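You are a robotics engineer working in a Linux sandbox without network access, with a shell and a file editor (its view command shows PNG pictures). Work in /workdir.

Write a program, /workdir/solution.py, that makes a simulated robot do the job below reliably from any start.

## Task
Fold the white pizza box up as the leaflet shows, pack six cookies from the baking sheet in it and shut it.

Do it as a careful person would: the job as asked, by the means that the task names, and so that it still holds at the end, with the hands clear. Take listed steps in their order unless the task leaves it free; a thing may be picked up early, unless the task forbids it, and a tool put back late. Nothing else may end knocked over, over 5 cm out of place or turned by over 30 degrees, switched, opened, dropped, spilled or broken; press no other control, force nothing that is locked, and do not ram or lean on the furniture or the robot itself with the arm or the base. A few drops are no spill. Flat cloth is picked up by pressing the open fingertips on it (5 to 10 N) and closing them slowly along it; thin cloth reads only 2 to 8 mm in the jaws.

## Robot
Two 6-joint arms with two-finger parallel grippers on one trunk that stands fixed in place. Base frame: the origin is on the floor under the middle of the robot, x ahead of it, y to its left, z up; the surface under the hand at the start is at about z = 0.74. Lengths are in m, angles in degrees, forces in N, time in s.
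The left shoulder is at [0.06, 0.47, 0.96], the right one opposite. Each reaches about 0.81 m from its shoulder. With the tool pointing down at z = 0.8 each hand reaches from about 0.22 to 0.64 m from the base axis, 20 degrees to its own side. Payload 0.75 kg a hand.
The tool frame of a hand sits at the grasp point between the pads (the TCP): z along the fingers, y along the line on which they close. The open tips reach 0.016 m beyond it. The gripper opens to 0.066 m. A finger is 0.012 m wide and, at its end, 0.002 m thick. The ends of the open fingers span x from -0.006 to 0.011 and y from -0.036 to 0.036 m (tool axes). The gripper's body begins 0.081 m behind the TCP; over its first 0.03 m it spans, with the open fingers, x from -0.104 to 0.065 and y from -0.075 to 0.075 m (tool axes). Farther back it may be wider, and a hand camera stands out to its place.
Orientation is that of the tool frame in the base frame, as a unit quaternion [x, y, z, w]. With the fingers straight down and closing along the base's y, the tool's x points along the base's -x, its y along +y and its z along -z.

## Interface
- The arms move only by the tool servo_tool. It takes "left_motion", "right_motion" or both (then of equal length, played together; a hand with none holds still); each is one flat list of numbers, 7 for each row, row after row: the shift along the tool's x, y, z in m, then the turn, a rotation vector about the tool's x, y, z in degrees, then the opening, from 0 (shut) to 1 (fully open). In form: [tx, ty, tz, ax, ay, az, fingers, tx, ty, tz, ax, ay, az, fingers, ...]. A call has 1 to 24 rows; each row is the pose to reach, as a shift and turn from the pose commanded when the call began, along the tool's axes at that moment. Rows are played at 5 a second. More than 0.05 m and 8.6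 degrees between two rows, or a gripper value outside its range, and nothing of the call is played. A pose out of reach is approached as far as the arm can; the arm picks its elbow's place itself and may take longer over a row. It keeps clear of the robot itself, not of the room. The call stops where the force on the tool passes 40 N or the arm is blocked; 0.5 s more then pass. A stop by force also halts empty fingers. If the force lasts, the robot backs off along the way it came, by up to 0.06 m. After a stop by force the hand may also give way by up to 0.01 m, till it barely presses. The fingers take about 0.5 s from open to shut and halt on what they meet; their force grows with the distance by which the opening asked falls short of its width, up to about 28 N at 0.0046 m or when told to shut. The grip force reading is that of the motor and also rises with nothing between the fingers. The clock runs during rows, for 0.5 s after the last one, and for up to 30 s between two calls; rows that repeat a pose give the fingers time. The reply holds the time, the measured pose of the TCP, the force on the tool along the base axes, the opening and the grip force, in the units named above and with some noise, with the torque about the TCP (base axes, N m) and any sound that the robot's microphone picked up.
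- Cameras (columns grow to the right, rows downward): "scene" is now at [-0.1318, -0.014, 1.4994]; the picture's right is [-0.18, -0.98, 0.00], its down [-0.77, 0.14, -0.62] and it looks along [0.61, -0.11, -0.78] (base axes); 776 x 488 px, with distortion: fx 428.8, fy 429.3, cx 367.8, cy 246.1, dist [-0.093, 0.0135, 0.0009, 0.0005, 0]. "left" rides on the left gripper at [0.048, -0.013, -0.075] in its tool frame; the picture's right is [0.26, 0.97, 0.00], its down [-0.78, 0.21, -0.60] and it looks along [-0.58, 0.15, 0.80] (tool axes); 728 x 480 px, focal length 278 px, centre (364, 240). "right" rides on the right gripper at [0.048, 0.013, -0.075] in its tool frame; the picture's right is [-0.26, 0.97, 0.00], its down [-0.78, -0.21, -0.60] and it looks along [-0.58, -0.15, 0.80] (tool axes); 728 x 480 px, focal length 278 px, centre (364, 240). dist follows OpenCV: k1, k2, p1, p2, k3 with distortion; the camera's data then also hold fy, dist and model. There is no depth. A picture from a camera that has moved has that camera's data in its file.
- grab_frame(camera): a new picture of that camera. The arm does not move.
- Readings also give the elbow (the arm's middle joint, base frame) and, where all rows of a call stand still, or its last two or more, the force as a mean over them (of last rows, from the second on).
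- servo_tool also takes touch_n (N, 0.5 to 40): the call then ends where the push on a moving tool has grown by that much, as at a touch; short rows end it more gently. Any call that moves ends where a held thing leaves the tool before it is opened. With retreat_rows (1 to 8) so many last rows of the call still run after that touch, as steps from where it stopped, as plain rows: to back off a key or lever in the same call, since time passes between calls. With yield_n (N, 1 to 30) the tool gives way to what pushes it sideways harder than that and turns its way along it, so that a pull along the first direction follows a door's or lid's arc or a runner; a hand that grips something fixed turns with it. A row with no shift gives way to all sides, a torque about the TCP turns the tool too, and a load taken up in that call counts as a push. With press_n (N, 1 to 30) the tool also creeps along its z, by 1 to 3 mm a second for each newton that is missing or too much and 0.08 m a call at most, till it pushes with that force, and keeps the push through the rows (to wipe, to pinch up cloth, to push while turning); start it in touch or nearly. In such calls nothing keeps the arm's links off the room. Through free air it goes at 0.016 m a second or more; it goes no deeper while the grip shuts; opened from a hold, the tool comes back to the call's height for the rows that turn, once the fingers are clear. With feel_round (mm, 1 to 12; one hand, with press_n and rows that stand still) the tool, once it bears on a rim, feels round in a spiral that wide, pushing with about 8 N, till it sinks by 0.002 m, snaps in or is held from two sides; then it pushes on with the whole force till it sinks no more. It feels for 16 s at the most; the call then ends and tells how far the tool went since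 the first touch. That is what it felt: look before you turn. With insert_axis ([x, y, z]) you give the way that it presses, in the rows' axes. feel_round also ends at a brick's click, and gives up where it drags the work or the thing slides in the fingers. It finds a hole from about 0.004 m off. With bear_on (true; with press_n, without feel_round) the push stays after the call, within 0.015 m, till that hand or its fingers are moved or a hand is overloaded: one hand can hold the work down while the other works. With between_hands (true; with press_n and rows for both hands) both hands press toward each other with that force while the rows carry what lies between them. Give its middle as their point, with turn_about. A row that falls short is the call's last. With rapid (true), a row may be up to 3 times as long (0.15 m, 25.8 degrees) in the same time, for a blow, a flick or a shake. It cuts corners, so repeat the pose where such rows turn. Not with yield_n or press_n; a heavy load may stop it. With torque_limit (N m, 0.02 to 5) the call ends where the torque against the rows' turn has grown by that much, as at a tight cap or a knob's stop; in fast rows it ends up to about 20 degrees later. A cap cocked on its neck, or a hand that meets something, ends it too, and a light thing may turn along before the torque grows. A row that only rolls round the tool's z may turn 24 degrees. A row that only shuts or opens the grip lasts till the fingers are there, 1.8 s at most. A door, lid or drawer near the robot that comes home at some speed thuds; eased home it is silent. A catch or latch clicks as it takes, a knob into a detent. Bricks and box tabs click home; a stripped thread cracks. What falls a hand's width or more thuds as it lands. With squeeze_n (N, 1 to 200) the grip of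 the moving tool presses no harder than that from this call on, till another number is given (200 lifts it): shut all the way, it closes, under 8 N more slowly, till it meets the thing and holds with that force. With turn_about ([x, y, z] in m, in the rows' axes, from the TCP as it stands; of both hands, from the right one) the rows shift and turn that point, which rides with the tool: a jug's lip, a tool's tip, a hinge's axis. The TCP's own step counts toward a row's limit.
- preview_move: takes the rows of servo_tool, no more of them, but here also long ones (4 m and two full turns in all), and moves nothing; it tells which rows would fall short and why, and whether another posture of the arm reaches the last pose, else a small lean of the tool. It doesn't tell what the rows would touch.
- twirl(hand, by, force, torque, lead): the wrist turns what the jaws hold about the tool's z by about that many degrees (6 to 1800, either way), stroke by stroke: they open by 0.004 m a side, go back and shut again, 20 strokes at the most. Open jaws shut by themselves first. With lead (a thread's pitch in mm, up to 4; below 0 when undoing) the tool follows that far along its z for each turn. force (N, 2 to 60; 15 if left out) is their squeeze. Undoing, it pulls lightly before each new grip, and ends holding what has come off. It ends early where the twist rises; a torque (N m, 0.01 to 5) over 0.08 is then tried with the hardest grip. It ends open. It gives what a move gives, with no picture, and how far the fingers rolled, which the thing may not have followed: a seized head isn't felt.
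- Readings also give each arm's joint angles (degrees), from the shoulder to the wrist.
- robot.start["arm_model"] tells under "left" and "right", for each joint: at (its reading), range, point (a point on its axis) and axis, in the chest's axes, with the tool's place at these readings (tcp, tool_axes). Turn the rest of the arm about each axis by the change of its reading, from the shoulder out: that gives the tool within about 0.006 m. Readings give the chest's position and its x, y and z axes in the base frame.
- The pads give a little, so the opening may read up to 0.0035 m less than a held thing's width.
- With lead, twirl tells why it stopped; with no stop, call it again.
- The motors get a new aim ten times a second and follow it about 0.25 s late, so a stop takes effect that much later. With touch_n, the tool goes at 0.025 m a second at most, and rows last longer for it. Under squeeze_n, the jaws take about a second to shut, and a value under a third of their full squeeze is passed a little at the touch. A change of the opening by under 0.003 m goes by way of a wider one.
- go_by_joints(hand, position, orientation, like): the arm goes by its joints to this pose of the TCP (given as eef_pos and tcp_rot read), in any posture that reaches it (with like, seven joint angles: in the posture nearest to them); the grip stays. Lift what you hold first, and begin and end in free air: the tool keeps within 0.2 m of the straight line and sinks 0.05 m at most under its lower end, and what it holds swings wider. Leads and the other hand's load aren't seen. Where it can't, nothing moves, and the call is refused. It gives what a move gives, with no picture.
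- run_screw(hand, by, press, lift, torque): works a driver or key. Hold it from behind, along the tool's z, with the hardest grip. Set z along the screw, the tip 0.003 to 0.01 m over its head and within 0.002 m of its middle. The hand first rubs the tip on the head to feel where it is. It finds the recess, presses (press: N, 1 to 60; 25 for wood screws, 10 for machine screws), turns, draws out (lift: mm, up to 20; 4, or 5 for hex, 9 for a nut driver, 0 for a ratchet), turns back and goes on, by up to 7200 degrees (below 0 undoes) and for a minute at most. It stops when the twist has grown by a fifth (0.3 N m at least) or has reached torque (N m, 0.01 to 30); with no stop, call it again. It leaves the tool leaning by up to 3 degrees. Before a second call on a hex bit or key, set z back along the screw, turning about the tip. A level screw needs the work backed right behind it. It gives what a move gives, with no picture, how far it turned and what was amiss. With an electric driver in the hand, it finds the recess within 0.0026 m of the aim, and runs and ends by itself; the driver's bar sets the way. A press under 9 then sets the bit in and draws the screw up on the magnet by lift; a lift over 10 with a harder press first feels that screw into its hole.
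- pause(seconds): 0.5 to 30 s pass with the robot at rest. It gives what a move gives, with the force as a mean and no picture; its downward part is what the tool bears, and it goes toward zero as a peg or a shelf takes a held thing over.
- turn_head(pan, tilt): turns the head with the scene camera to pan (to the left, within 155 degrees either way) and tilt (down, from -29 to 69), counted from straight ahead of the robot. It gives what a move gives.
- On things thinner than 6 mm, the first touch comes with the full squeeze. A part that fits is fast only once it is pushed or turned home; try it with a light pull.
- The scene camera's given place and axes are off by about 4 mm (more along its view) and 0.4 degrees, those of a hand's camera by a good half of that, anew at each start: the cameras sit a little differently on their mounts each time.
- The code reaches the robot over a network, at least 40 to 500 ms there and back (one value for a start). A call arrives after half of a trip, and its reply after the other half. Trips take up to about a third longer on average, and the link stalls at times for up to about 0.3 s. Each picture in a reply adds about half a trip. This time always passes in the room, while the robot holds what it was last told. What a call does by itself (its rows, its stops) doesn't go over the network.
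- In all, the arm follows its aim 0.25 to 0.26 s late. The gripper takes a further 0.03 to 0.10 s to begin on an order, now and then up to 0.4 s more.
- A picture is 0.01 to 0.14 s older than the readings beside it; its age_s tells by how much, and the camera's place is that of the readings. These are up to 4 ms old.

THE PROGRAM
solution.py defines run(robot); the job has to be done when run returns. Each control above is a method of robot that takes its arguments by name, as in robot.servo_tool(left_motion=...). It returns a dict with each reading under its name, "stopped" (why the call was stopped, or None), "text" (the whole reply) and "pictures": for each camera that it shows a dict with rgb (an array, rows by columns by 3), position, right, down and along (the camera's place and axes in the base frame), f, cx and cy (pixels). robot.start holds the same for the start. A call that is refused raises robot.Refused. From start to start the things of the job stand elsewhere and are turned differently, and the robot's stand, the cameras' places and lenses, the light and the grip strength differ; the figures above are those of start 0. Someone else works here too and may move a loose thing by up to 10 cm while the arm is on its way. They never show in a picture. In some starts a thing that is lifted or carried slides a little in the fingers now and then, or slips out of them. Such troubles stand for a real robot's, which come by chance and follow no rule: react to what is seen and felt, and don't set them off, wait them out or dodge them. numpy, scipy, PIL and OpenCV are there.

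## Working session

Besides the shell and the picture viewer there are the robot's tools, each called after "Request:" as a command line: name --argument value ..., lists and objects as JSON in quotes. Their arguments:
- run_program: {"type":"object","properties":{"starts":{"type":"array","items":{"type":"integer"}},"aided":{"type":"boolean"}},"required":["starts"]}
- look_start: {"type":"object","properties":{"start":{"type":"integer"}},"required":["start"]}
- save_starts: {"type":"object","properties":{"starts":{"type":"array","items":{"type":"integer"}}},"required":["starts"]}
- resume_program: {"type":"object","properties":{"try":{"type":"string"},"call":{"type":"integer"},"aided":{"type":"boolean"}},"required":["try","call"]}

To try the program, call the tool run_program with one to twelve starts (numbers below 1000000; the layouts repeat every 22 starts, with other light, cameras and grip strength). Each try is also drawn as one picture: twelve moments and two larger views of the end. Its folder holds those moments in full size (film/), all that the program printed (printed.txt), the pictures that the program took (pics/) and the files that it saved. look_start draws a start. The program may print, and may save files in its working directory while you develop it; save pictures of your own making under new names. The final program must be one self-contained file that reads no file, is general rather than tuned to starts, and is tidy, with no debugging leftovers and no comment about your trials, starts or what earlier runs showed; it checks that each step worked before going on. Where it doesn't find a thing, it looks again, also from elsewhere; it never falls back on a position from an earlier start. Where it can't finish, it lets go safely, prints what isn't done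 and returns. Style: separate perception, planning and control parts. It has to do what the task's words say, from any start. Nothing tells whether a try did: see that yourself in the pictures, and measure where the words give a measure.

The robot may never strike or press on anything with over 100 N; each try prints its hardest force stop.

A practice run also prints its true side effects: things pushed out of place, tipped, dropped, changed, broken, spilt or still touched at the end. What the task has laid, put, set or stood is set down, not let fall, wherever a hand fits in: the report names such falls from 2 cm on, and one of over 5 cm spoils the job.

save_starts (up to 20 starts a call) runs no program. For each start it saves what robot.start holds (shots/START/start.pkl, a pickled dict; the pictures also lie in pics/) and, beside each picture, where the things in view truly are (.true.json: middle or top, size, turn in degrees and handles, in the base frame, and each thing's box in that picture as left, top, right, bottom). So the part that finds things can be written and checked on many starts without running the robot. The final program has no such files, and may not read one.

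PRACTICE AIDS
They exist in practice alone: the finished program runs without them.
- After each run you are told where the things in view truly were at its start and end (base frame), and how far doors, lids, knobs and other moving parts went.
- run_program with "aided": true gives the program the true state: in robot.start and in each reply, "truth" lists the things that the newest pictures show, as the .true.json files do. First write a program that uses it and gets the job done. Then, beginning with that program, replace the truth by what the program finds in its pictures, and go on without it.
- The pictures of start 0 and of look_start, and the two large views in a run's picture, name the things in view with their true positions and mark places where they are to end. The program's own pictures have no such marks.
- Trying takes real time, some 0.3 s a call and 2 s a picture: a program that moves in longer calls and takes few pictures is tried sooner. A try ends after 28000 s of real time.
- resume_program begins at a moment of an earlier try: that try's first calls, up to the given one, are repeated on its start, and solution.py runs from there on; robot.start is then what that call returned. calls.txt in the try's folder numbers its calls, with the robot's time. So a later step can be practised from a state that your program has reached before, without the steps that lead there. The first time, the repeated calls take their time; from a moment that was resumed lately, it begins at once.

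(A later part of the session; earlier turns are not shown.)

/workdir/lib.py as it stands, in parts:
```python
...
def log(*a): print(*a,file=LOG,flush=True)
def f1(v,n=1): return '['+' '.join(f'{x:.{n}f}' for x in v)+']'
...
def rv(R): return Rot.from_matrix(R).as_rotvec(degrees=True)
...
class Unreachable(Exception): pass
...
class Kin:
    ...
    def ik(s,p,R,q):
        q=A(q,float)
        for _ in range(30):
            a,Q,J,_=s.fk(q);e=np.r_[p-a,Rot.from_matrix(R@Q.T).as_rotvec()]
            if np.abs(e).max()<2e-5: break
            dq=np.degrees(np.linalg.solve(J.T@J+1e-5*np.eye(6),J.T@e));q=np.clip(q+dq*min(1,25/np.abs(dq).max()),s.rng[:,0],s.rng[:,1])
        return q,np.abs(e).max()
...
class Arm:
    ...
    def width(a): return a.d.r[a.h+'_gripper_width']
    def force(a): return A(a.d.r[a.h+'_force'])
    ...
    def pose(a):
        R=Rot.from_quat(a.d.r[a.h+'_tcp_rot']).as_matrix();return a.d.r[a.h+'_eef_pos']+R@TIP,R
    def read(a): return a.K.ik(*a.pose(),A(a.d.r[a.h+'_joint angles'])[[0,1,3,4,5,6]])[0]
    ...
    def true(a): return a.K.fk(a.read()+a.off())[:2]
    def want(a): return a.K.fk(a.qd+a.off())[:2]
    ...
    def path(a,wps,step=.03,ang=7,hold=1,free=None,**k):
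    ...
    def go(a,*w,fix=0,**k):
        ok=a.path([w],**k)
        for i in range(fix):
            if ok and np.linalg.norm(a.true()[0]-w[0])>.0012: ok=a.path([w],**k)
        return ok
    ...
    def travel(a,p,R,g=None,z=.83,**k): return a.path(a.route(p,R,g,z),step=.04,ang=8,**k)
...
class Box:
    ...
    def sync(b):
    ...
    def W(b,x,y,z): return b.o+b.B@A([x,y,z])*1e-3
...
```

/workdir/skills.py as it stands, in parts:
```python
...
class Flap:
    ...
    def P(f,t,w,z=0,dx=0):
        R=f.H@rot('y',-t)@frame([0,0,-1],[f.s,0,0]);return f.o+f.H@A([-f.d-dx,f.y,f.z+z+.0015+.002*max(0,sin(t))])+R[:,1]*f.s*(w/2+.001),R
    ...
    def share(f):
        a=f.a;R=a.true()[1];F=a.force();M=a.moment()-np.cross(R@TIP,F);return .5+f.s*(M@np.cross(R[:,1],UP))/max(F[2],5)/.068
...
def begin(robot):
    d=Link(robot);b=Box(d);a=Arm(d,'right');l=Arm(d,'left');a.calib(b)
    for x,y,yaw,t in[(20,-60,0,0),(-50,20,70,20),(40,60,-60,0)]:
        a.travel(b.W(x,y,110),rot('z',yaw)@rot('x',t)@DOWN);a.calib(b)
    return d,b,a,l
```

```bash
cd /workdir; cat lib.py; cat skills.py; cat solution.py
```

```text
import numpy as np, json, pickle, glob, cv2, vis
from scipy.spatial.transform import Rotation as Rot
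from scipy.optimize import least_squares
np.set_printoptions(precision=4,suppress=True,linewidth=200)
A=np.array;UP=A([0,0,1.]);TABLE=.74;OPEN=.066;TIP=A([.003,0,.016]);DOWN=np.diag([-1,1,-1.])
LOG=open('log.txt','a')
def log(*a): print(*a,file=LOG,flush=True)
def f1(v,n=1): return '['+' '.join(f'{x:.{n}f}' for x in v)+']'
def sin(a): return np.sin(np.radians(a))
def cos(a): return np.cos(np.radians(a))
def unit(v): return A(v,float)/np.linalg.norm(v)
def rot(ax,d):
    if isinstance(ax,str): ax=np.eye(3)['xyz'.index(ax)]
    return cv2.Rodrigues(unit(ax)*np.radians(d))[0]
def turn(v): return cv2.Rodrigues(np.radians(A(v,float)))[0]
def rv(R): return Rot.from_matrix(R).as_rotvec(degrees=True)
def frame(z,y):
    z=unit(z);y=unit(y-z*(A(y)@z));return np.c_[np.cross(y,z),y,z]
class Unreachable(Exception): pass
class Link:
    def __init__(s,robot): s.robot=robot;s.r={};s.seen={};s.now={};s.n=0;s.note(robot.start)
    def note(s,r):
        s.r={**s.r,**r};s.now={}
        for t in r.get('truth',[]) or []:
            k=t['name'].replace('white pizza box','').strip();k=''.join(w[0] for w in k.split()) if 'pizza' in t['name'] else k
            s.seen[k or 'b']=s.now[k or 'b']=t
        return r
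    def call(s,name,**k):
        s.n+=1;r=s.note(getattr(s.robot,name)(**k))
        if 'click' in r['text'] or 'thud' in r['text'] or 'sound' in r['text']: log('SOUND',[l for l in r['text'].split('\n') if 'click' in l or 'thud' in l or 'sound' in l])
        return r
    def pic(s,c,name=None):
        p=s.call('grab_frame',camera=c)['pictures'][c]
        if name is None: name=f'p{s.n:03d}{c[0]}'
        cv2.imwrite(name+'.png',p['rgb'][...,::-1]);json.dump({'r':{k:v for k,v in s.r.items() if k not in('pictures','text','arm_model')},**{k:(v.tolist() if hasattr(v,'tolist') else v) for k,v in p.items() if k!='rgb'}},open(name+'.json','w'))
        return p
    def state(s):
        b=s.now.get('b');o=f"box{f1(A(b['centre'])*1e3,0)} {b['yaw']:.0f}"+(f" t{b['tilt']}" if b['tilt'] else '') if b else ''
        return o+''.join(f" {k}={t['now']:.0f}" for k,t in s.now.items() if k in PAN and abs(t['now'])>1.5)
class Kin:
    def __init__(s,start,h):
        m=start['arm_model'][h];k=[0,1,3,4,5,6]
        s.at=A(m['at'])[k];s.rng=A(m['range'])[k];s.pt=A(m['point'])[k]+start['chest position'];s.ax=A(m['axis'])[k]
        s.ax/=np.linalg.norm(s.ax,axis=1)[:,None];s.R=Rot.from_matrix(A(m['tool_axes']).T).as_matrix();s.p=A(m['tcp'])+start['chest position']+s.R@TIP
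    def fk(s,q):
        R=np.eye(3);t=np.zeros(3);P=np.empty((6,3));X=np.empty((6,3));Q=Rot.from_rotvec(s.ax*np.radians(q-s.at)[:,None]).as_matrix()
        for i in range(6):
            P[i]=R@s.pt[i]+t;X[i]=R@s.ax[i];R=R@Q[i];t=P[i]-R@s.pt[i]
        p=R@s.p+t;return p,R@s.R,np.c_[np.cross(X,p-P),X].T,P
    def ik(s,p,R,q):
        q=A(q,float)
        for _ in range(30):
            a,Q,J,_=s.fk(q);e=np.r_[p-a,Rot.from_matrix(R@Q.T).as_rotvec()]
            if np.abs(e).max()<2e-5: break
            dq=np.degrees(np.linalg.solve(J.T@J+1e-5*np.eye(6),J.T@e));q=np.clip(q+dq*min(1,25/np.abs(dq).max()),s.rng[:,0],s.rng[:,1])
        return q,np.abs(e).max()
    def solve(s,p,R,roll=None):
        w=p-R[:,2]*.216-s.pt[0];az=np.degrees(np.arctan2(w[1],w[0]));out=[]
        q=s.at.copy();w0=s.pt[4]-s.pt[0];q[0]+=(az-np.degrees(np.arctan2(w0[1],w0[0])))*s.ax[0][2]
        q[5]=0;Q=s.fk(q)[1];Q=Rot.align_vectors([R[:,2]],[Q[:,2]])[0].as_matrix()@Q;q[5]=np.clip(rv(Q.T@R)[2],-170,170)
        return s.ik(p,R,q)
class Arm:
    GIVE=A([.9,.2,.2,.8,.37,3.])
    def __init__(a,d,h):
        a.d=d;a.h=h;a.K=Kin(d.robot.start,h);a.x=np.zeros(12);a.loc=np.zeros(6);a.obs=[];a.s=np.zeros(6);a.g=min(OPEN,a.width());a.F=0;a.side=0;a.rebase();a.last=a.want()
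    def width(a): return a.d.r[a.h+'_gripper_width']
    def force(a): return A(a.d.r[a.h+'_force'])
    def moment(a): return A(a.d.r[a.h+'_moment'])
    def pose(a):
        R=Rot.from_quat(a.d.r[a.h+'_tcp_rot']).as_matrix();return a.d.r[a.h+'_eef_pos']+R@TIP,R
    def read(a): return a.K.ik(*a.pose(),A(a.d.r[a.h+'_joint angles'])[[0,1,3,4,5,6]])[0]
    def off(a): return a.x[:6]+a.loc
    def true(a): return a.K.fk(a.read()+a.off())[:2]
    def want(a): return a.K.fk(a.qd+a.off())[:2]
    def rebase(a): a.qd=a.read();a.cmd=a.command(a.qd,a.s)
    def command(a,q,s,F=0,arm=0):
        p,R,J,P=a.K.fk(q);X=J[3:].T;g=np.zeros(6)
        for pt,j,m in((P[2],2,.6),(P[4],4,1),(p-R[:,2]*.116,6,1.06)): g[:j]-=m*np.cross(X[:j],pt-P[:j])[:,2]
        e=A([0,1.04,.7,3.2,2.56,0])*g-s*(A([.1,.11,.23,.14,.22,.16])+A([0,.62,.18,0,0,0])*np.abs(g))
        f=F*UP if np.isscalar(F) else F
        return a.K.fk(q-e-a.GIVE*(J.T@np.r_[f,np.cross(R[:,1]*arm,f)]))[:2]
    def plan(a,wps,step,ang):
        """wps: (p,R[,opening[,press[,lever]]])"""
        p,R=a.want();v=A([a.g,a.F,a.side]);q=a.qd;s=a.s;seq=[]
        for w in wps:
            p1,R1=A(w[0],float),w[1];v1=A([v[i] if len(w)<=i+2 or w[i+2] is None else w[i+2] for i in range(3)])
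            r=rv(R.T@R1);n=int(max(np.linalg.norm(p1-p)/step,np.linalg.norm(r)/ang))+1
            for i in range(1,n+1):
                qn,e=a.K.ik(p+(p1-p)*i/n,R@turn(r*i/n),q+a.off());qn=qn-a.off();g,F,arm=v1 if i==n else v+(v1-v)*i/n
                if e>2e-3: raise Unreachable(f'{a.h} {e:.3f} {f1(qn)} {f1(p1,3)}')
                s=np.clip(s+(qn-q)/.15,-1,1);q=qn
                if F>3: s[1]=1
                seq.append((*a.command(q,s,F,arm),g,q,s,F,arm))
            p,R,v=p1,R1,v1
        return seq
    def path(a,wps,step=.03,ang=7,hold=1,free=None,**k):
        raw=a.plan(wps,step,ang);seq=[];p,R=a.cmd
        for x in raw:
            r=rv(R.T@x[1]);n=int(max(np.linalg.norm(x[0]-p)/.046,np.linalg.norm(r)/8.3))+1
            seq+=[(p+(x[0]-p)*i/n,R@turn(r*i/n),*x[2:]) for i in range(1,n+1)];p,R=x[:2]
        seq+=[seq[-1]]*hold
        while seq:
            part,seq=seq[:24],seq[24:];p0,R0=a.cmd;p0=p0-R0@TIP
            rows=[float(x) for p,R,g,*_ in part for x in(*(R0.T@(p-R@TIP-p0)),*rv(R0.T@R),min(1,max(0,g/OPEN)))]
            r=a.d.call('servo_tool',**{a.h+'_motion':rows},**k)
            a.cmd=part[-1][:2];a.g,a.qd,a.s,a.F,a.side=part[-1][2:];a.last=a.want()
            if 'short' in r['text']: log('SHORT',[l for l in r['text'].split('\n') if 'short' in l][0][:200])
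            if r['stopped']:
                log('STOP',r['stopped'][:150]);a.cmd=a.pose();a.qd=a.read();a.F=0;return False
        if (a.F==0 if free is None else free): a.rebase()
        return True
    def go(a,*w,fix=0,**k):
        ok=a.path([w],**k)
        for i in range(fix):
            if ok and np.linalg.norm(a.true()[0]-w[0])>.0012: ok=a.path([w],**k)
        return ok
    def route(a,p,R,g=None,z=.83):
        p0,R0=a.want();up=A([*p0[:2],max(p0[2],z)]);top=A([*p[:2],max(p[2],z)])
        q0,_=a.K.ik(up,R0,a.qd+a.off());q1,e=a.K.solve(top,R);n=int(np.abs(q1-q0).max()/25)+1;wps=[(up,R0)] if up[2]>p0[2]+.002 else []
        for u in np.arange(1,n+1)/n:
            c,Q=a.K.fk(q0+(q1-q0)*u)[:2];c[2]=max(c[2],up[2]+(top[2]-up[2])*u);wps.append((c,Q,g))
        return wps+[(p,R,g)]
    def travel(a,p,R,g=None,z=.83,**k): return a.path(a.route(p,R,g,z),step=.04,ang=8,**k)
    def rep(a,tag='',B=np.eye(3)):
        p,R=a.true();w,W=a.last
        log(a.d.n,tag,a.h[0],'e',f1(B.T@(p-w)*1e3),f1(B.T@rv(R@W.T)),'F',f1(B.T@a.force(),0),f"w {a.width()*1e3:.1f} {a.d.r[a.h+'_grip_force']:.0f}",a.d.state())
    def cam(a,q,c,x):
        t,T=a.K.fk(q)[:2];t1,T1=a.K.fk(q+x[:6])[:2];Rd=T1@T.T
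        return t1+Rd@(c.p-t+T@x[6:9]*1e-3),Rd@c.R@turn(x[9:12])
    def calib(a,b):
        c=vis.Cam(a.d.pic(a.h));q=a.read();b.sync();o,B=b.o-[0,0,.0015],b.B
        c2=vis.Cam(c.c);c2.p,c2.R=a.cam(q,c,a.x)
        p,R,n,m=vis.fit_flat(c2,o,B,**({} if len(a.obs)<2 else dict(ranges=(12,8,5,3,3))))
        if n<45 or m>0.35: log('calib bad',n,m);return
        a.obs.append((q,c.p,c.R,o+B@p,B@R))
        class C: pass
        def res(x,obs):
            out=[]
            for q,C.p,C.R,p,R in obs:
                pc,Rc=a.cam(q,C,x);v=C.R.T@(a.K.fk(q)[0]-C.p);out+=[*(p+R@v-pc-Rc@v)*1e3,*rv(R@Rc.T)*3]
            return out
        a.x=least_squares(lambda x:np.r_[res(x,a.obs),x[:6]/4,x[6:9]/1.5,x[9:]/.2],a.x).x
        log('calib',a.h,n,round(m,2),f1(a.x))
PAN={'rs':('b',(96.5,0),0,48.1),'ls':('b',(-96.5,0),180,48.1),
'rfe':('rs',(120.8,-98),-90,60.8),'lfe':('ls',(-120.8,-98),-90,60.8),'rbe':('rs',(120.8,98),90,57.6),'lbe':('ls',(-120.8,98),90,57.6),
'fw':('b',(0,-101.5),-90,48.2),'wt':('fw',(0,-149.7),-90,6.9),'iw':('wt',(0,-156.6),-90,47),
'bw':('b',(0,101.5),90,48.5),'l':('bw',(0,150),90,192.5),'rlw':('l',(92,260),0,40),'llw':('l',(-92,260),180,40),'lf':('l',(0,342.5),90,40.9)}
class Box:
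    def __init__(b,d): b.d=d;b.ang={k:0. for k in PAN};b.sync()
    def sync(b):
        d=b.d;P=[];Q=[];W=[]
        for k,t in d.seen.items():
            if k in PAN and 'now' in t: b.ang[k]=t['now']
        if 'b' in d.now: P.append([0,0]);Q.append(d.now['b']['centre'][:2])
        o0,B0=getattr(b,'o',None),getattr(b,'B',None);b.o=np.zeros(3);b.B=np.eye(3)
        for k,u in d.now.items():
            if k in PAN and k not in('rlw','llw'): P.append(b.hinge(k)[0][:2]);Q.append(u['pivot'][:2])
        t=d.seen['b'];yaw=t['yaw'] if 'b' in d.now or B0 is None else rv(B0)[2]
        if not P: b.o,b.B=o0,B0;return b
        P=A(P);Q=A(Q);f=lambda x:np.r_[((P@rot('z',x[2])[:2,:2].T+x[:2]-Q)*1e3).ravel(),(x[2]-yaw)*(1 if 'b' in d.now else .1)]
        x=least_squares(f,[*t['centre'][:2],yaw]).x;b.o=A([x[0],x[1],TABLE+.0015]);b.B=rot('z',x[2]);return b
    def panel(b,k,ang=None):
        if k=='b': return b.o,b.B
        o,H=b.hinge(k,ang);par,p,a,L=PAN[k];R=H@rot('y',-{**b.ang,**(ang or {})}[k])@rot('z',-a)
        return o-R@A([*p,0])*1e-3,R
    def hinge(b,k,ang=None):
        par,p,a,L=PAN[k];o,R=b.panel(par,ang);return o+R@A([*p,0])*1e-3,R@rot('z',a)
    def W(b,x,y,z): return b.o+b.B@A([x,y,z])*1e-3
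def save(d,b,*arms):
    pickle.dump((d.seen,d.n,{k:v for k,v in b.__dict__.items() if k!='d'},[{k:v for k,v in a.__dict__.items() if k!='d'} for a in arms]),open(f'state{d.n}.pkl','wb'));log('saved',d.n)
def load(robot,run,n):
    seen,n,B,As=pickle.load(open(glob.glob(f'/workdir/runs/{run}*/state{n}.pkl')[0],'rb'))
    d=Link.__new__(Link);d.robot=robot;d.seen=seen;d.n=n;d.r={};d.note(robot.start);d.call('pause',seconds=0.5);out=[]
    for C,x in[(Box,B)]+[(Arm,x) for x in As]: a=C.__new__(C);a.__dict__.update(x);a.d=d;out.append(a)
    return d,*out
from lib import *
def peak_for(rest): return rest/.6+14
def best(a,fn,options):
    out=[]
    for o in options:
        c=0
        for p,R in fn(o):
            q,e=a.K.solve(p,R);c+=e*1e5+max(0,abs(q[5])-120)+max(0,q[4]-120)*5+abs(q[5])*.02
        out.append((c,o))
    return min(out,key=lambda x:x[0])[1]
class Flap:
    N=20
    def __init__(f,a,b,k,y=0,s=None,L=None,cap=42):
        f.a=a;f.b=b;f.k=k;f.L=(L or PAN[k][3])*1e-3;f.y=y;f.d=.016;f.z=0;f.s=s;f.t0=-2.2;f.cap=cap;f.o,f.H=b.hinge(k);f.ph=b.ang[k]
        def fn(s): f.s=s;return[f.P(0,.066,.03),f.P(30,.05)]
        f.s=s or best(a,fn,(1,-1))
        def ok(t):
            q,e=a.K.solve(*f.P(t,.05));return e<1e-4 and q[4]<123 and q[2]>30
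        while f.cap>20 and not(ok(f.cap) and ok(f.cap/2)): f.cap-=2
    def sync(f): f.a.d.pic(f.a.h);f.o,f.H=f.b.sync().hinge(f.k);f.ph=f.b.ang[f.k]
    def P(f,t,w,z=0,dx=0):
        R=f.H@rot('y',-t)@frame([0,0,-1],[f.s,0,0]);return f.o+f.H@A([-f.d-dx,f.y,f.z+z+.0015+.002*max(0,sin(t))])+R[:,1]*f.s*(w/2+.001),R
    def W(f,t,w,g=None,N=None,dx=0,z=0): return(*f.P(t,w,z,dx),w if g is None else g,f.N if N is None else N,-f.s*(w/2+.002))
    def pt(f,ph,r): return f.d+r*cos(ph)+.0015*sin(ph),-.0015+r*sin(ph)-.0015*cos(ph)
    def gap(f,ph,t):
        X,Z=f.pt(ph,np.linspace(0,f.L,193));s=-X*sin(t)+Z*cos(t);u=X*cos(t)+Z*sin(t)-np.maximum(0,s-.012)*.12
        return(u[s>=0].max() if(s>=0).any() else u[-1])-.002
    def roll(f,ph,s):
        X,Z=f.pt(ph,f.L);t=np.degrees(np.arctan2(Z,X)-np.arcsin(min(1,s/np.hypot(X,Z))))
        if ph>90+t: X,Z=f.pt(ph,f.L-s);t=np.degrees(np.arctan2(Z,X))
        return t
    def share(f):
        a=f.a;R=a.true()[1];F=a.force();M=a.moment()-np.cross(R@TIP,F);return .5+f.s*(M@np.cross(R[:,1],UP))/max(F[2],5)/.068
    def rep(f,tag): f.a.rep(tag,f.H)
    def settle(f):
        p,R=f.a.true();f.z=0;w=f.a.width();t=np.degrees(np.arcsin(R[2,1]*f.s));f.z=(p-R[:,1]*f.s*(w/2+.001))[2]-f.o[2]-.0015-.002*max(0,sin(t))
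    def stage(f,rest,S=7):
        a=f.a;ph0=f.ph;flat=ph0<4;t=f.t0 if ph0<8 else -1.;f.d=0;X,Z=f.pt(ph0,f.L);s0=max(0,Z-X*sin(t))
        f.d=min(f.L+.002,.0655+max(0,s0-.012)*.12-X-(0 if flat else .001))
        a.go(*f.P(t,OPEN,.005),OPEN,fix=1);a.go(*f.W(t,OPEN),hold=2);f.rep(f'press {f.share():.2f}')
        if flat:
            for i in range(3):
                sh=f.share()
                if .07<sh<.4: break
                t+=.5 if sh>=.4 else -.4;a.go(*f.W(t,OPEN),hold=1);f.rep(f'tilt {t:.1f} {f.share():.2f}')
            f.t0=t
        f.settle();t0=t;X,Z=f.pt(ph0,f.L);s0=0 if flat else max(0,Z*cos(t)-X*sin(t));s=min(s0,f.L/2)
        phs=np.arange(ph0,180,1.);ts=np.minimum(f.cap,[f.roll(p,s) for p in phs]);ts=np.clip(ts,t0,t0+(phs-ph0)*1.)
        top=min(peak_for(rest),176);capped=np.nonzero(ts>=f.cap)[0];n=int(np.argmax(phs-ts>=47)) if(phs-ts>=47).any() else len(phs)
        if len(capped) and capped[0]+2<n: top=min(top,phs[capped[0]])
        free=90+ts+np.degrees(np.arcsin(np.minimum(1,(f.d*cos(ts)+.001)/f.L)))
        top=min(top,phs[np.argmax(phs>=free-3)] if f.d<f.L and(phs>=free-3).any() else 180)
        ts=ts[phs<=top];phs=phs[phs<=top];n=min(n,len(phs))
        log('stage',f.k,f'ph0 {ph0:.0f} d {f.d*1e3:.1f} z {f.z*1e3:.1f} cap {f.cap} top {top:.0f} stuck to {phs[max(n-1,0)]:.0f}')
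        dx=.002 if n>3 else 0;w=OPEN
        if n>3:
            w=f.gap(ph0,max(t0,0));a.go(*f.W(t0,w-.001,0,dx=dx),squeeze_n=S,hold=1);f.rep('sq');dw=np.clip(a.width()-w,-.005,.003)
            idx=[i for i in([1,2,4,7] if flat else[3,6])+list(range(11,n-2,6))+[n-1] if i<n]
            a.path([f.W(ts[i],f.gap(phs[i],ts[i])+dw,0,dx=dx) for i in idx],hold=0);t=ts[n-1];w=f.gap(phs[n-1],t);f.rep(f'roll t{t:.0f} w{w*1e3:.1f}')
        back=[]
        if n<len(phs):
            wps=[];w0=min(OPEN,a.width())
            for i in list(range(n+5,len(phs)-3,7))+[len(phs)-1]:
                t=ts[i];w=float(np.clip(f.gap(phs[i],t),0,w0));wps.append(f.W(t,w,dx=dx))
            a.path(wps,hold=2,squeeze_n=16);f.rep(f'close t{t:.0f} w{w*1e3:.1f}')
        w=a.width();m=int(max(t/7,(OPEN-w)/.006))+1;u=np.arange(1,m+1)/m;k=np.maximum(0,(u*m-1)/max(1,m-1))
        if n>=len(phs): a.path([f.W(t,w+.004,N=8,dx=dx),f.W(t,w+.004,N=0,dx=dx,z=.002),f.W(t*.7,OPEN,N=0,dx=dx,z=.004),f.W(0,OPEN,N=0,z=.008)])
        else: a.path([f.W(t*(1-kk),w+(OPEN-w)*min(1,uu*1.15),N=10,dx=dx) for uu,kk in zip(u,k)]+[f.W(0,OPEN,N=0,z=.008)])
        f.sync();f.rep('rest')
    def fold(f,rest,tol=3,most=7):
        f.a.travel(*f.P(0,OPEN,.02),OPEN);f.sync()
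        for i in range(most):
            if f.ph>=rest-tol: break
            f.stage(rest)
        f.a.go(*f.P(0,OPEN,.07),hold=0)
def begin(robot):
    d=Link(robot);b=Box(d);a=Arm(d,'right');l=Arm(d,'left');a.calib(b)
    for x,y,yaw,t in[(20,-60,0,0),(-50,20,70,20),(40,60,-60,0)]:
        a.travel(b.W(x,y,110),rot('z',yaw)@rot('x',t)@DOWN);a.calib(b)
    return d,b,a,l
import sys; sys.path.insert(0,'/workdir')
from skills import *
def run(robot):
    d,b,a,l=begin(robot);save(d,b,a,l)
    Flap(a,b,'ls',y=-0.02).fold(88);save(d,b,a,l)
    Flap(a,b,'rs',y=0.02).fold(88);save(d,b,a,l)
```

View /workdir/v/leaf.png

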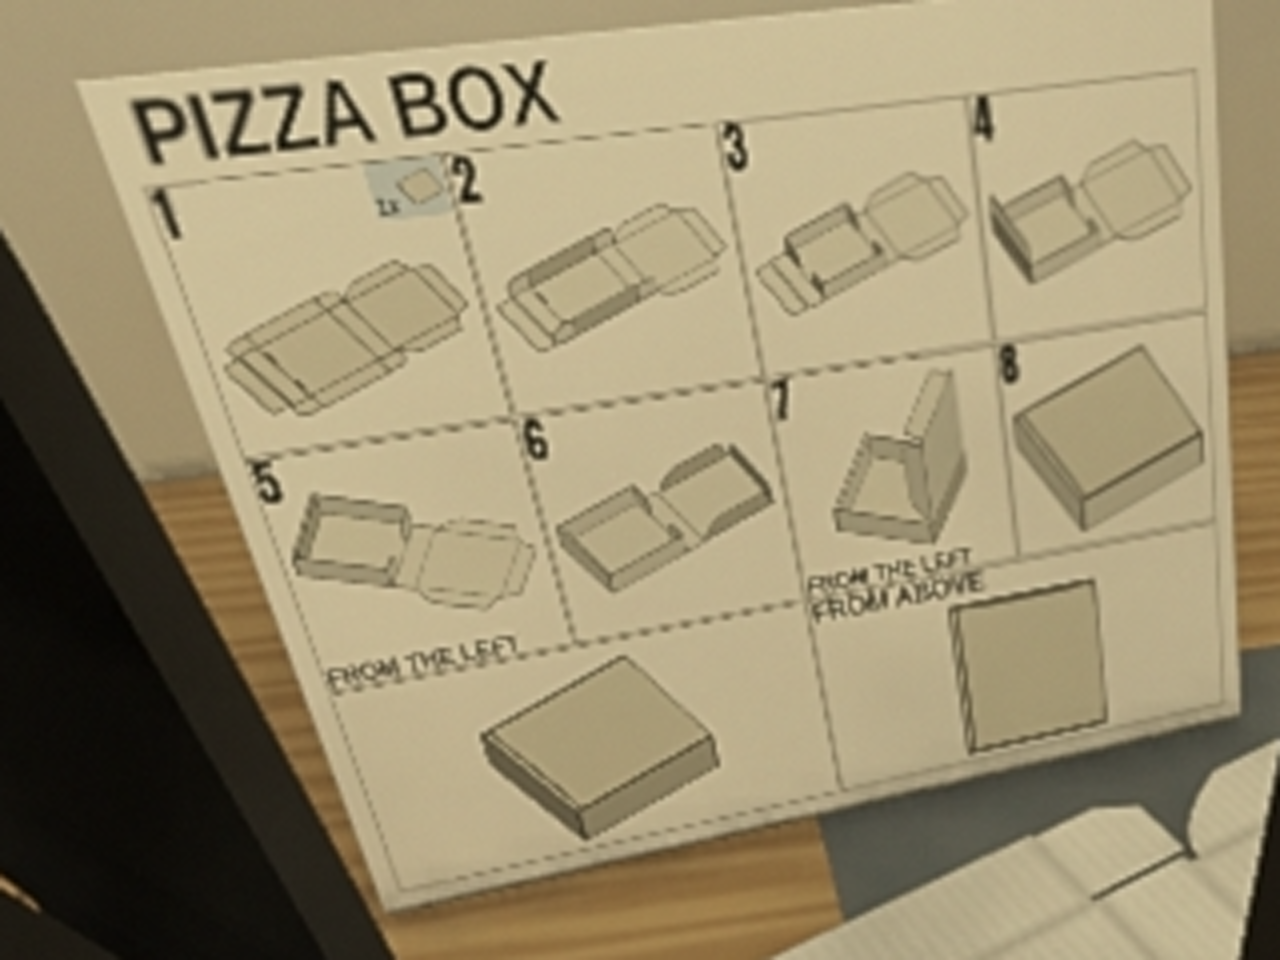

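View /workdir/start0/pics/000_scene.png

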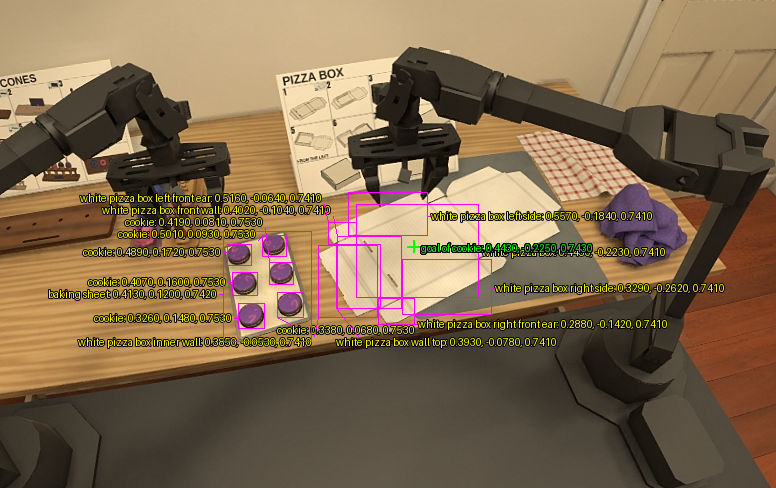

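```bash
cd /workdir; cat vis.py; cat lay.py; python3 lay.py | head -30; cat mon.py
```

```text
import numpy as np, cv2, json
from scipy.spatial.transform import Rotation as Rot
from scipy.ndimage import map_coordinates
A=np.array
HALF=A([(0,-203.6),(36,-203.6),(38,-206.6),(68,-206.6),(70,-203.6),(90.8,-203.6),(93.3,-156.6),(99,-156.6),(99,-158.8),(132.6,-158.8),(142.6,-140),(142.6,-98),(144.6,-98),(144.6,100),(142.6,100),(142.6,137),(132.6,155.6),(100,155.6),(93.5,157.5),(103,161.6),(113.5,171),(123.5,184.5),(132,202),(132,323),(92.7,337),(92.5,342.5),(88,345.5),(75.8,383.4),(0,383.4)])*1e-3
def outline(half=None):
    H=HALF if half is None else half
    return np.r_[H[1:-1],H[-2:0:-1]*[-1,1]]
SLOTS=[A([(34.5,-96.7),(34.5,-92.5),(71,-92.5),(71,-96.7)])*1e-3,A([(-71,-96.7),(-71,-92.5),(-34.5,-92.5),(-34.5,-96.7)])*1e-3]
def samples(step=0.006):
    P=[];T=[];I=[];k=0
    for poly in [outline()]+SLOTS:
        for a,b in zip(poly,np.roll(poly,-1,0)):
            L=np.linalg.norm(b-a);k+=1
            if L<0.008: continue
            n=max(1,int(L/step))
            for t in (np.arange(n)+.5)/n: P.append([*(a+(b-a)*t),0.003]);T.append([*((b-a)/L),0]);I.append(k-1)
    return A(P),A(T),A(I)
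class Cam:
    def __init__(s,c):
        s.c=c;s.R=Rot.from_matrix(A([c['right'],c['down'],c['along']]).T).as_matrix();s.p=A(c['position'],float);s.rgb=c['rgb']
    @staticmethod
    def load(f):
        c=json.load(open(f+'.json'));c['rgb']=cv2.imread(f+'.png')[...,::-1].copy();return Cam(c)
    def px(s,q):
        c=s.c;z=np.maximum(q[...,2],1e-3);x,y=q[...,0]/z,q[...,1]/z
        if 'dist' in c:
            k1,k2,p1,p2,k3=c['dist'];r2=np.minimum(x*x+y*y,3);k=1+k1*r2+k2*r2*r2+k3*r2**3
            x,y=x*k+2*p1*x*y+p2*(r2+2*x*x),y*k+p1*(r2+2*y*y)+2*p2*x*y
        return np.stack([c['f']*x+c['cx']-.5,c.get('fy',c['f'])*y+c['cy']-.5],-1)
def fit_flat(cam,o,B,ranges=(40,30,20,12,8,5,3,3),dbg=None):
    """returns camera (p,R) in box frame"""
    P,T,I=samples();N=np.c_[T[:,1],-T[:,0],T[:,2]]
    R=B.T@cam.R;p=B.T@(cam.p-o)
    blue=cv2.GaussianBlur(cam.rgb[...,2].astype(np.float32),(0,0),0.7);lum=cam.rgb.max(2).astype(np.float32)
    dark=cv2.morphologyEx((lum<55).astype(np.uint8),cv2.MORPH_OPEN,np.ones((7,7)));dark=cv2.dilate(dark,np.ones((7,7))).astype(np.float32)
    H,W=blue.shape;p0=p.copy()
    for rg in ranges:
        f=lambda X,p=p,R=R:cam.px((X-p)@R)
        u=f(P);t=f(P+T*1e-3)-u;t/=np.linalg.norm(t,axis=1)[:,None]+1e-9;n=np.c_[t[:,1],-t[:,0]];n*=np.sign(((f(P+N*1e-3)-u)*n).sum(1))[:,None]
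        s=np.arange(-rg-1,rg+1.01,0.5);L=u[:,None]+s[None,:,None]*n[:,None]
        pr=map_coordinates(blue,[L[...,1],L[...,0]],order=1,mode='nearest');dk=map_coordinates(dark,[L[...,1],L[...,0]],order=0,cval=1)
        g=(pr[:,:-4]-pr[:,4:])*(dk[:,2:-2]<.5);sc=g*np.exp(-.5*(s[2:-2]/rg)**2);k=np.clip(sc.argmax(1),1,g.shape[1]-2);i=np.arange(len(k))
        a,b,c=g[i,k-1],g[i,k],g[i,k+1];d=s[2:-2][k]+0.5*np.clip(.5*(a-c)/np.minimum(a-2*b+c,-1e-6),-.5,.5)
        ok=(b>15)&(dk[:,len(s)//2]<.5)&(((P-p)@R)[:,2]>0.03)&(a>0)&(c>0)
        tgt=u+d[:,None]*n
        for it in range(4):
            def res(x): return ((cam.px((P[ok]-p-x[:3])@(Rot.from_rotvec(x[3:]).as_matrix()@R))-tgt[ok])*n[ok]).sum(1)
            r=res(np.zeros(6));J=A([(res(e*1e-5)-r)/1e-5 for e in np.eye(6)]).T
            sg=max(0.5,rg/6);w=1/(1+(r/sg)**2)/sg**2;Pw=np.diag([1/.004**2]*3+[0]*3)
            x=-np.linalg.solve(J.T@(J*w[:,None])+Pw+1e-6*np.eye(6),J.T@(w*r)+Pw@np.r_[p-p0,0,0,0])
            p=p+x[:3];R=Rot.from_rotvec(x[3:]).as_matrix()@R
    if dbg is not None: dbg.update(I=I[ok],r=r,P=P[ok],scale=np.linalg.norm(((cam.px((P+N*1e-3-p)@R)-cam.px((P-p)@R))*n).sum(1)[:,None],axis=1)[ok])
    return p,R,int((np.abs(r)<1).sum()),float(np.median(np.abs(r)))
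def ortho(cam,p,R,s=2000,yr=(-0.22,0.40),xr=(-0.155,0.155)):
    Y,X=np.meshgrid(np.arange(yr[0],yr[1],1/s),np.arange(xr[0],xr[1],1/s))
    uv=cam.px((np.stack([X,Y,0*X+.003],-1)-p)@R).astype(np.float32)
    im=cv2.remap(cam.rgb[...,::-1].copy(),uv[...,0],uv[...,1],cv2.INTER_CUBIC)
    for poly in [outline()]+SLOTS: cv2.polylines(im,[np.round((poly[:,::-1]-[yr[0],xr[0]])*s*8).astype(np.int32)],True,(0,0,255),1,cv2.LINE_AA,3)
    return im
import json,numpy as np
parts={}
for i in range(22):
    d={};ck=[]
    for c in ['scene','left','right']:
        for t in json.load(open(f'shots/{i}/pics/000_{c}.true.json'))['things']:
            d[t['name']]=t
            if t['name']=='cookie' and t['centre'] not in ck: ck.append(t['centre'])
    b=d['white pizza box'];s=d.get('baking sheet')
    yaw=np.radians(b['yaw']);R=np.array([[np.cos(yaw),-np.sin(yaw),0],[np.sin(yaw),np.cos(yaw),0],[0,0,1]])
    lf=d.get('box leaflet')
    print(i,b['centre'][:2],round((b['yaw']%360)-180),s and (s['centre'][:2],s['yaw']),len(ck),np.round(np.mean(ck,0)[:2],3), lf and (lf['centre'],lf.get('size'),lf.get('yaw')))
    for k,t in d.items():
        if 'pivot' in t and 'pizza' in k:
            parts.setdefault(k,[]).append(np.r_[R.T@(np.array(t['centre'])-b['centre']),R.T@(np.array(t['pivot'])-b['centre']),R.T@np.array(t['axis']),t['shut_open']])
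np.set_printoptions(precision=4,suppress=True,linewidth=200)
for k,v in parts.items(): print(k,len(v),np.mean(v,0))
0 [0.443, -0.223] 19 ([0.413, 0.12], -81.0) 6 [0.413 0.12 ] None
1 [0.322, -0.074] -22 None 6 [0.396 0.271] None
2 [0.307, -0.201] -28 ([0.429, 0.17], 96.0) 6 [0.429 0.17 ] None
3 [0.334, -0.065] -37 None 6 [0.414 0.274] None
4 [0.381, -0.119] -1 ([0.389, 0.253], -90.0) 6 [0.389 0.253] None
5 [0.311, -0.299] 23 ([0.369, 0.089], 77.0) 6 [0.369 0.089] None
6 [0.374, -0.221] -5 ([0.358, 0.131], -17.0) 6 [0.358 0.131] None
7 [0.468, -0.193] -2 ([0.445, 0.185], -90.0) 6 [0.445 0.185] None
8 [0.379, -0.275] -12 ([0.401, 0.039], -84.0) 6 [0.401 0.039] None
9 [0.368, -0.261] 11 ([0.395, 0.05], 104.0) 6 [0.395 0.05 ] ([0.656, -0.245, 0.873], [0.42, 0.193, 0.265], -91.0)
10 [0.413, -0.247] -31 ([0.446, 0.11], -90.0) 6 [0.446 0.11 ] None
11 [0.446, -0.249] 12 ([0.43, 0.089], -173.0) 6 [0.43 0.09] None
12 [0.399, -0.096] 2 None 6 [0.413 0.297] None
13 [0.356, -0.199] 32 ([0.396, 0.16], -90.0) 6 [0.396 0.16 ] None
14 [0.366, -0.183] -31 None 6 [0.383 0.216] None
15 [0.351, -0.24] 22 ([0.357, 0.128], 11.0) 6 [0.357 0.128] None
16 [0.461, -0.064] 3 ([0.5, 0.298], 81.0) 6 [0.5   0.298] None
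17 [0.361, -0.142] -12 ([0.402, 0.186], 104.0) 6 [0.402 0.186] None
18 [0.31, -0.148] -2 None 6 [0.459 0.172] ([0.644, -0.147, 0.873], [0.42, 0.193, 0.265], -88.0)
19 [0.448, -0.24] 5 ([0.525, 0.125], 113.0) 6 [0.525 0.125] None
20 [0.404, -0.028] 5 None 6 [0.396 0.26 ] None
21 [0.382, -0.201] -33 ([0.345, 0.172], -161.0) 6 [0.345 0.172] None
white pizza box right front ear 17 [ 0.1206 -0.1277  0.      0.1212 -0.0984  0.     -1.0006 -0.0004  0.     90.      0.    ]
white pizza box front wall 18 [-0.0001 -0.126   0.     -0.0001 -0.1016  0.     -1.0007 -0.0006  0.     90.      0.    ]
white pizza box wall top 19 [ 0.     -0.1533  0.     -0.     -0.1497  0.     -1.0009 -0.0005  0.     90.      0.    ]
white pizza box inner wall 19 [-0.0002 -0.1802  0.      0.     -0.1566  0.     -1.0008 -0.0002  0.     90.      0.    ]
white pizza box right side 14 [ 0.1207 -0.0002  0.      0.0965 -0.0002  0.      0.0004 -1.0005  0.     90.      0.    ]
white pizza box left front ear 11 [-0.1204 -0.1273  0.     -0.1212 -0.0981  0.     -1.0013 -0.0008  0.     90.      0.    ]
white pizza box left side 11 [-0.1208 -0.0001  0.     -0.0964 -0.0002  0.     -0.0012  1.0011  0.     90.      0.    ]
white pizza box back wall 5 [ 0.0002  0.1256  0.     -0.0003  0.1012  0.      0.9999  0.0005  0.     90.      0.    ]
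import sys,cv2,numpy as np,glob
run=sorted(glob.glob('/workdir/runs/*'+(sys.argv[1] if sys.argv[1]!='-' else '')+'*'))[-1]
cols=int(sys.argv[2]);sc=float(sys.argv[3]);ims=[]
for n in sys.argv[4:]:
    for f in sorted(glob.glob(f'{run}/{n}.png')):
        im=cv2.resize(cv2.imread(f),(int(728*sc),int(480*sc)),interpolation=cv2.INTER_AREA)
        cv2.putText(im,f.split('/')[-1][:-4],(4,16),0,0.55,(0,255,255),2);ims.append(im)
ims+=[ims[0]*0]*(-len(ims)%cols)
cv2.imwrite('/workdir/v/a.png',np.vstack([np.hstack(ims[i:i+cols]) for i in range(0,len(ims),cols)]))
```

```bash
cd /workdir
python3 - <<'E'
s=open('lib.py').read()
s=s.replace("""q[5]=np.clip(rv(Q.T@R)[2],-170,170)
        return s.ik(p,R,q)""","""r=rv(Q.T@R)[2]
        out=[]
        for r in(r,r-360*np.sign(r))[:1+(abs(r)>130)]:
            q[5]=np.clip(r,-170,170);out.append(s.ik(p,R,q))
        return min(out,key=lambda x:x[1])""")
s=s.replace("""log('SHORT',[l for l in r['text'].split('\\n') if 'short' in l][0][:200])""","""
                log('SHORT',[l for l in r['text'].split('\\n') if 'short' in l][0][:200]);a.cmd=a.pose();a.qd=a.read();a.F=0;raise Unreachable('short')""")
open('lib.py','w').write(s)
E
cat > solution.py <<'E'
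import sys; sys.path.insert(0,'/workdir')
from skills import *
def attempt(f,t0,S,dx,rate,P=0):
    a=f.a;f.z=0;f.d=min(f.L+.002,.0625-f.L)
    a.go(*f.P(t0,OPEN,.005,dx=-.001),OPEN,fix=1);a.go(*f.W(t0,OPEN,dx=-.001),hold=2);sh=f.share();F0=a.force()[2];e=f.H.T@(a.true()[0]-a.last[0])*1e3
    w=.0615;ts=[t0]+list(np.arange(t0,-.5,rate))+[0,1,3,5,7]
    ok=a.path([f.W(t,w,.052,dx=dx) for t in ts],squeeze_n=S,hold=1);w1=a.width();F=f.H.T@a.force()
    o=f.o;f.sync();ph=f.ph
    if ok: a.path([f.W(2,w1,.052,dx=0,N=12),f.W(1,w1,.052,N=0,z=.001),f.W(1,OPEN,N=0,z=.008)])
    else: a.go(*f.P(0,OPEN,.01),OPEN)
    f.sync();log(f.k,f'{t0} S{S} b{dx*1e3:.0f} r{rate}: sh {sh:.2f} F{F0:.0f} e{e[0]:.1f},{e[2]:.1f} | w {w1*1e3:.1f} F{f1(F,0)} ph {ph:.0f} mv {(f.H.T@(f.o-o))[0]*1e3:.0f}')
def run(robot):
    d,b,a,l=begin(robot)
    for k,y in(('ls',0),('rs',0),('lf',0),('llw',0)):
        try:
            f=Flap(a,b,k,y=y);a.travel(*f.P(0,OPEN,.02),OPEN);f.sync()
            for v in[(-3.2,9,.002,.25),(-2.4,9,.002,.25),(-3.2,12,.002,.25),(-3.2,9,.005,.25)]:
                attempt(f,*v)
                if f.ph>3: break
            a.go(*f.P(0,OPEN,.07),hold=0)
        except Unreachable as e: log(k,'unreach',e);p,R=a.want();a.go(p+[0.02,0,.05],R,OPEN)
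E
```

```text
(no output)
```

Request:
run_program --starts '[4,19]' --aided true

```text
start 4: the program ran to its end; ended at 151 s after 100 calls; force stops 0; side effects: none; picture: runs/030_start4/film.png
truly, at the start (base frame, m): white pizza box middle [0.381, -0.119, 0.741], turned 179.0 degrees; cookie middle [0.47, 0.293, 0.753], turned -70.0 degrees; white pizza box inside top [0.381, -0.121, 0.743], turned 179.0 degrees; cookie middle [0.306, 0.292, 0.753], turned 90.0 degrees; cookie middle [0.307, 0.212, 0.753], turned 140.0 degrees; cookie middle [0.388, 0.293, 0.753], turned -170.0 degrees; cookie middle [0.471, 0.213, 0.753], turned -20.0 degrees; cookie middle [0.389, 0.213, 0.753], turned -120.0 degrees; stand pillar middle [0.466, 0.402, 0.789], turned -90.0 degrees; stand pillar middle [0.518, 0.402, 0.789], turned -90.0 degrees; baking sheet middle [0.389, 0.253, 0.742], turned -90.0 degrees; wafer roll middle [0.566, 0.402, 0.783], turned -90.0 degrees; pink ice cream ball middle [0.476, 0.49, 0.771], turned -20.0 degrees; wafer roll middle [0.602, 0.402, 0.783], turned -90.0 degrees; purple ice cream ball middle [0.546, 0.49, 0.771], turned 120.0 degrees; white pizza box right front ear middle [0.263, 0.011, 0.741], turned to -0.0 degrees (shut 90.0, open 0.0)
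truly, at the end (base frame, m): white pizza box middle [0.365, -0.105, 0.742], turned 178.0 degrees; cookie middle [0.47, 0.293, 0.753], turned -70.0 degrees; white pizza box inside top [0.365, -0.107, 0.743], turned 178.0 degrees; cookie middle [0.306, 0.292, 0.753], turned 90.0 degrees; cookie middle [0.307, 0.212, 0.753], turned 140.0 degrees; cookie middle [0.388, 0.293, 0.753], turned -170.0 degrees; cookie middle [0.471, 0.213, 0.753], turned -20.0 degrees; cookie middle [0.389, 0.213, 0.753], turned -120.0 degrees; white pizza box left lid wing middle [0.467, -0.358, 0.742], turned to 1.0 degrees (shut 90.0, open 0.0); white pizza box lid middle [0.357, -0.351, 0.741], turned to 0.0 degrees (shut 90.0, open 0.0); white pizza box left back ear middle [0.481, -0.234, 0.742], turned to 0.1 degrees (shut 90.0, open 0.0); white pizza box lid flap middle [0.353, -0.467, 0.742], turned to 2.9 degrees (shut 90.0, open 0.0); white pizza box back wall middle [0.361, -0.231, 0.742], turned to -0.0 degrees (shut 90.0, open 0.0); white pizza box right lid wing middle [0.246, -0.351, 0.742], turned to 0.3 degrees (shut 90.0, open 0.0); stand pillar middle [0.466, 0.402, 0.789], turned -90.0 degrees; stand pillar middle [0.518, 0.402, 0.789], turned -90.0 degrees
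truly, parts that move: white pizza box right front ear turns from 90 (shut) to 0 (open) degrees: -0 at the start, -0 to -0 on the way, -0 at the end; white pizza box front wall turns from 90 (shut) to 0 (open) degrees: -0 at the start, -0 to 0.1 on the way, 0 at the end; white pizza box wall top turns from 90 (shut) to 0 (open) degrees: -0 at the start, -0 to -0 on the way, 0 at the end; white pizza box right side turns from 90 (shut) to 0 (open) degrees: 0 at the start, 0 to 0 on the way, -0 at the end; white pizza box inner wall turns from 90 (shut) to 0 (open) degrees: 0 at the start, 0 to 0 on the way, 0 at the end; white pizza box left side turns from 90 (shut) to 0 (open) degrees: 0 at the start, 0 to 12.7 on the way, 0.1 at the end; white pizza box left front ear turns from 90 (shut) to 0 (open) degrees: -0 at the start, -0 to -0 on the way, 0 at the end; white pizza box back wall turns from 90 (shut) to 0 (open) degrees: -0 at the start, -0.2 to 0.1 on the way, -0 at the end

start 19: the program ran to its end; ended at 222 s after 122 calls; force stops 1, the hardest at 40 N; side effects: none; picture: runs/030_start19/film.png
truly, at the start (base frame, m): white pizza box middle [0.448, -0.24, 0.741], turned -175.0 degrees; cookie middle [0.585, 0.194, 0.753], turned -17.0 degrees; white pizza box inside top [0.448, -0.242, 0.743], turned -175.0 degrees; cookie middle [0.51, 0.162, 0.753], turned 83.0 degrees; cookie middle [0.434, 0.13, 0.753], turned -177.0 degrees; cookie middle [0.541, 0.088, 0.753], turned 33.0 degrees; cookie middle [0.466, 0.056, 0.753], turned 133.0 degrees; cookie middle [0.616, 0.12, 0.753], turned -67.0 degrees; white pizza box front wall middle [0.437, -0.115, 0.741], turned to -0.0 degrees (shut 90.0, open 0.0); white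 pizza box right front ear middle [0.316, -0.124, 0.741], turned to -0.0 degrees (shut 90.0, open 0.0); white pizza box wall top middle [0.434, -0.088, 0.741], turned to -0.0 degrees (shut 90.0, open 0.0); white pizza box inner wall middle [0.432, -0.061, 0.741], turned to 0.0 degrees (shut 90.0, open 0.0); white pizza box right side middle [0.328, -0.251, 0.741], turned to 0.0 degrees (shut 90.0, open 0.0); white pizza box left front ear middle [0.556, -0.103, 0.741], turned to -0.0 degrees (shut 90.0, open 0.0); baking sheet middle [0.525, 0.125, 0.742], turned 113.0 degrees; white pizza box left side middle [0.568, -0.229, 0.741], turned to 0.0 degrees (shut 90.0, open 0.0)
truly, at the end (base frame, m): white pizza box middle [0.448, -0.234, 0.742], turned -177.0 degrees; cookie middle [0.585, 0.194, 0.753], turned -17.0 degrees; white pizza box inside top [0.448, -0.236, 0.743], turned -177.0 degrees; cookie middle [0.51, 0.162, 0.753], turned 83.0 degrees; cookie middle [0.434, 0.13, 0.753], turned -177.0 degrees; cookie middle [0.541, 0.088, 0.753], turned 33.0 degrees; cookie middle [0.466, 0.056, 0.753], turned 133.0 degrees; cookie middle [0.616, 0.12, 0.753], turned -67.0 degrees; white pizza box left lid wing middle [0.57, -0.478, 0.743], turned to 4.5 degrees (shut 90.0, open 0.0); white pizza box lid middle [0.459, -0.48, 0.741], turned to 0.0 degrees (shut 90.0, open 0.0); white pizza box lid flap middle [0.465, -0.596, 0.743], turned to 3.0 degrees (shut 90.0, open 0.0); white pizza box left back ear middle [0.574, -0.354, 0.742], turned to 0.1 degrees (shut 90.0, open 0.0); white pizza box back wall middle [0.454, -0.36, 0.742], turned to -0.0 degrees (shut 90.0, open 0.0); white pizza box right lid wing middle [0.349, -0.489, 0.742], turned to 0.3 degrees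 (shut 90.0, open 0.0); white pizza box right back ear middle [0.333, -0.365, 0.742], turned to 0.2 degrees (shut 90.0, open 0.0); white pizza box left side middle [0.568, -0.229, 0.742], turned to 0.1 degrees (shut 90.0, open 0.0)
truly, parts that move: white pizza box front wall turns from 90 (shut) to 0 (open) degrees: -0 at the start, -0 to 0.1 on the way, 0 at the end; white pizza box right front ear turns from 90 (shut) to 0 (open) degrees: -0 at the start, -0 to 0.1 on the way, 0.1 at the end; white pizza box wall top turns from 90 (shut) to 0 (open) degrees: -0 at the start, -0 to -0 on the way, -0 at the end; white pizza box inner wall turns from 90 (shut) to 0 (open) degrees: 0 at the start, 0 to 0 on the way, -0 at the end; white pizza box right side turns from 90 (shut) to 0 (open) degrees: 0 at the start, 0 to 12.5 on the way, 0.2 at the end; white pizza box left front ear turns from 90 (shut) to 0 (open) degrees: -0 at the start, -0 to 0.4 on the way, 0.4 at the end; white pizza box left side turns from 90 (shut) to 0 (open) degrees: 0 at the start, 0 to 13.3 on the way, 0.1 at the end; white pizza box back wall turns from 90 (shut) to 0 (open) degrees: -0 at the start, -0.1 to 0.2 on the way, -0 at the end
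```

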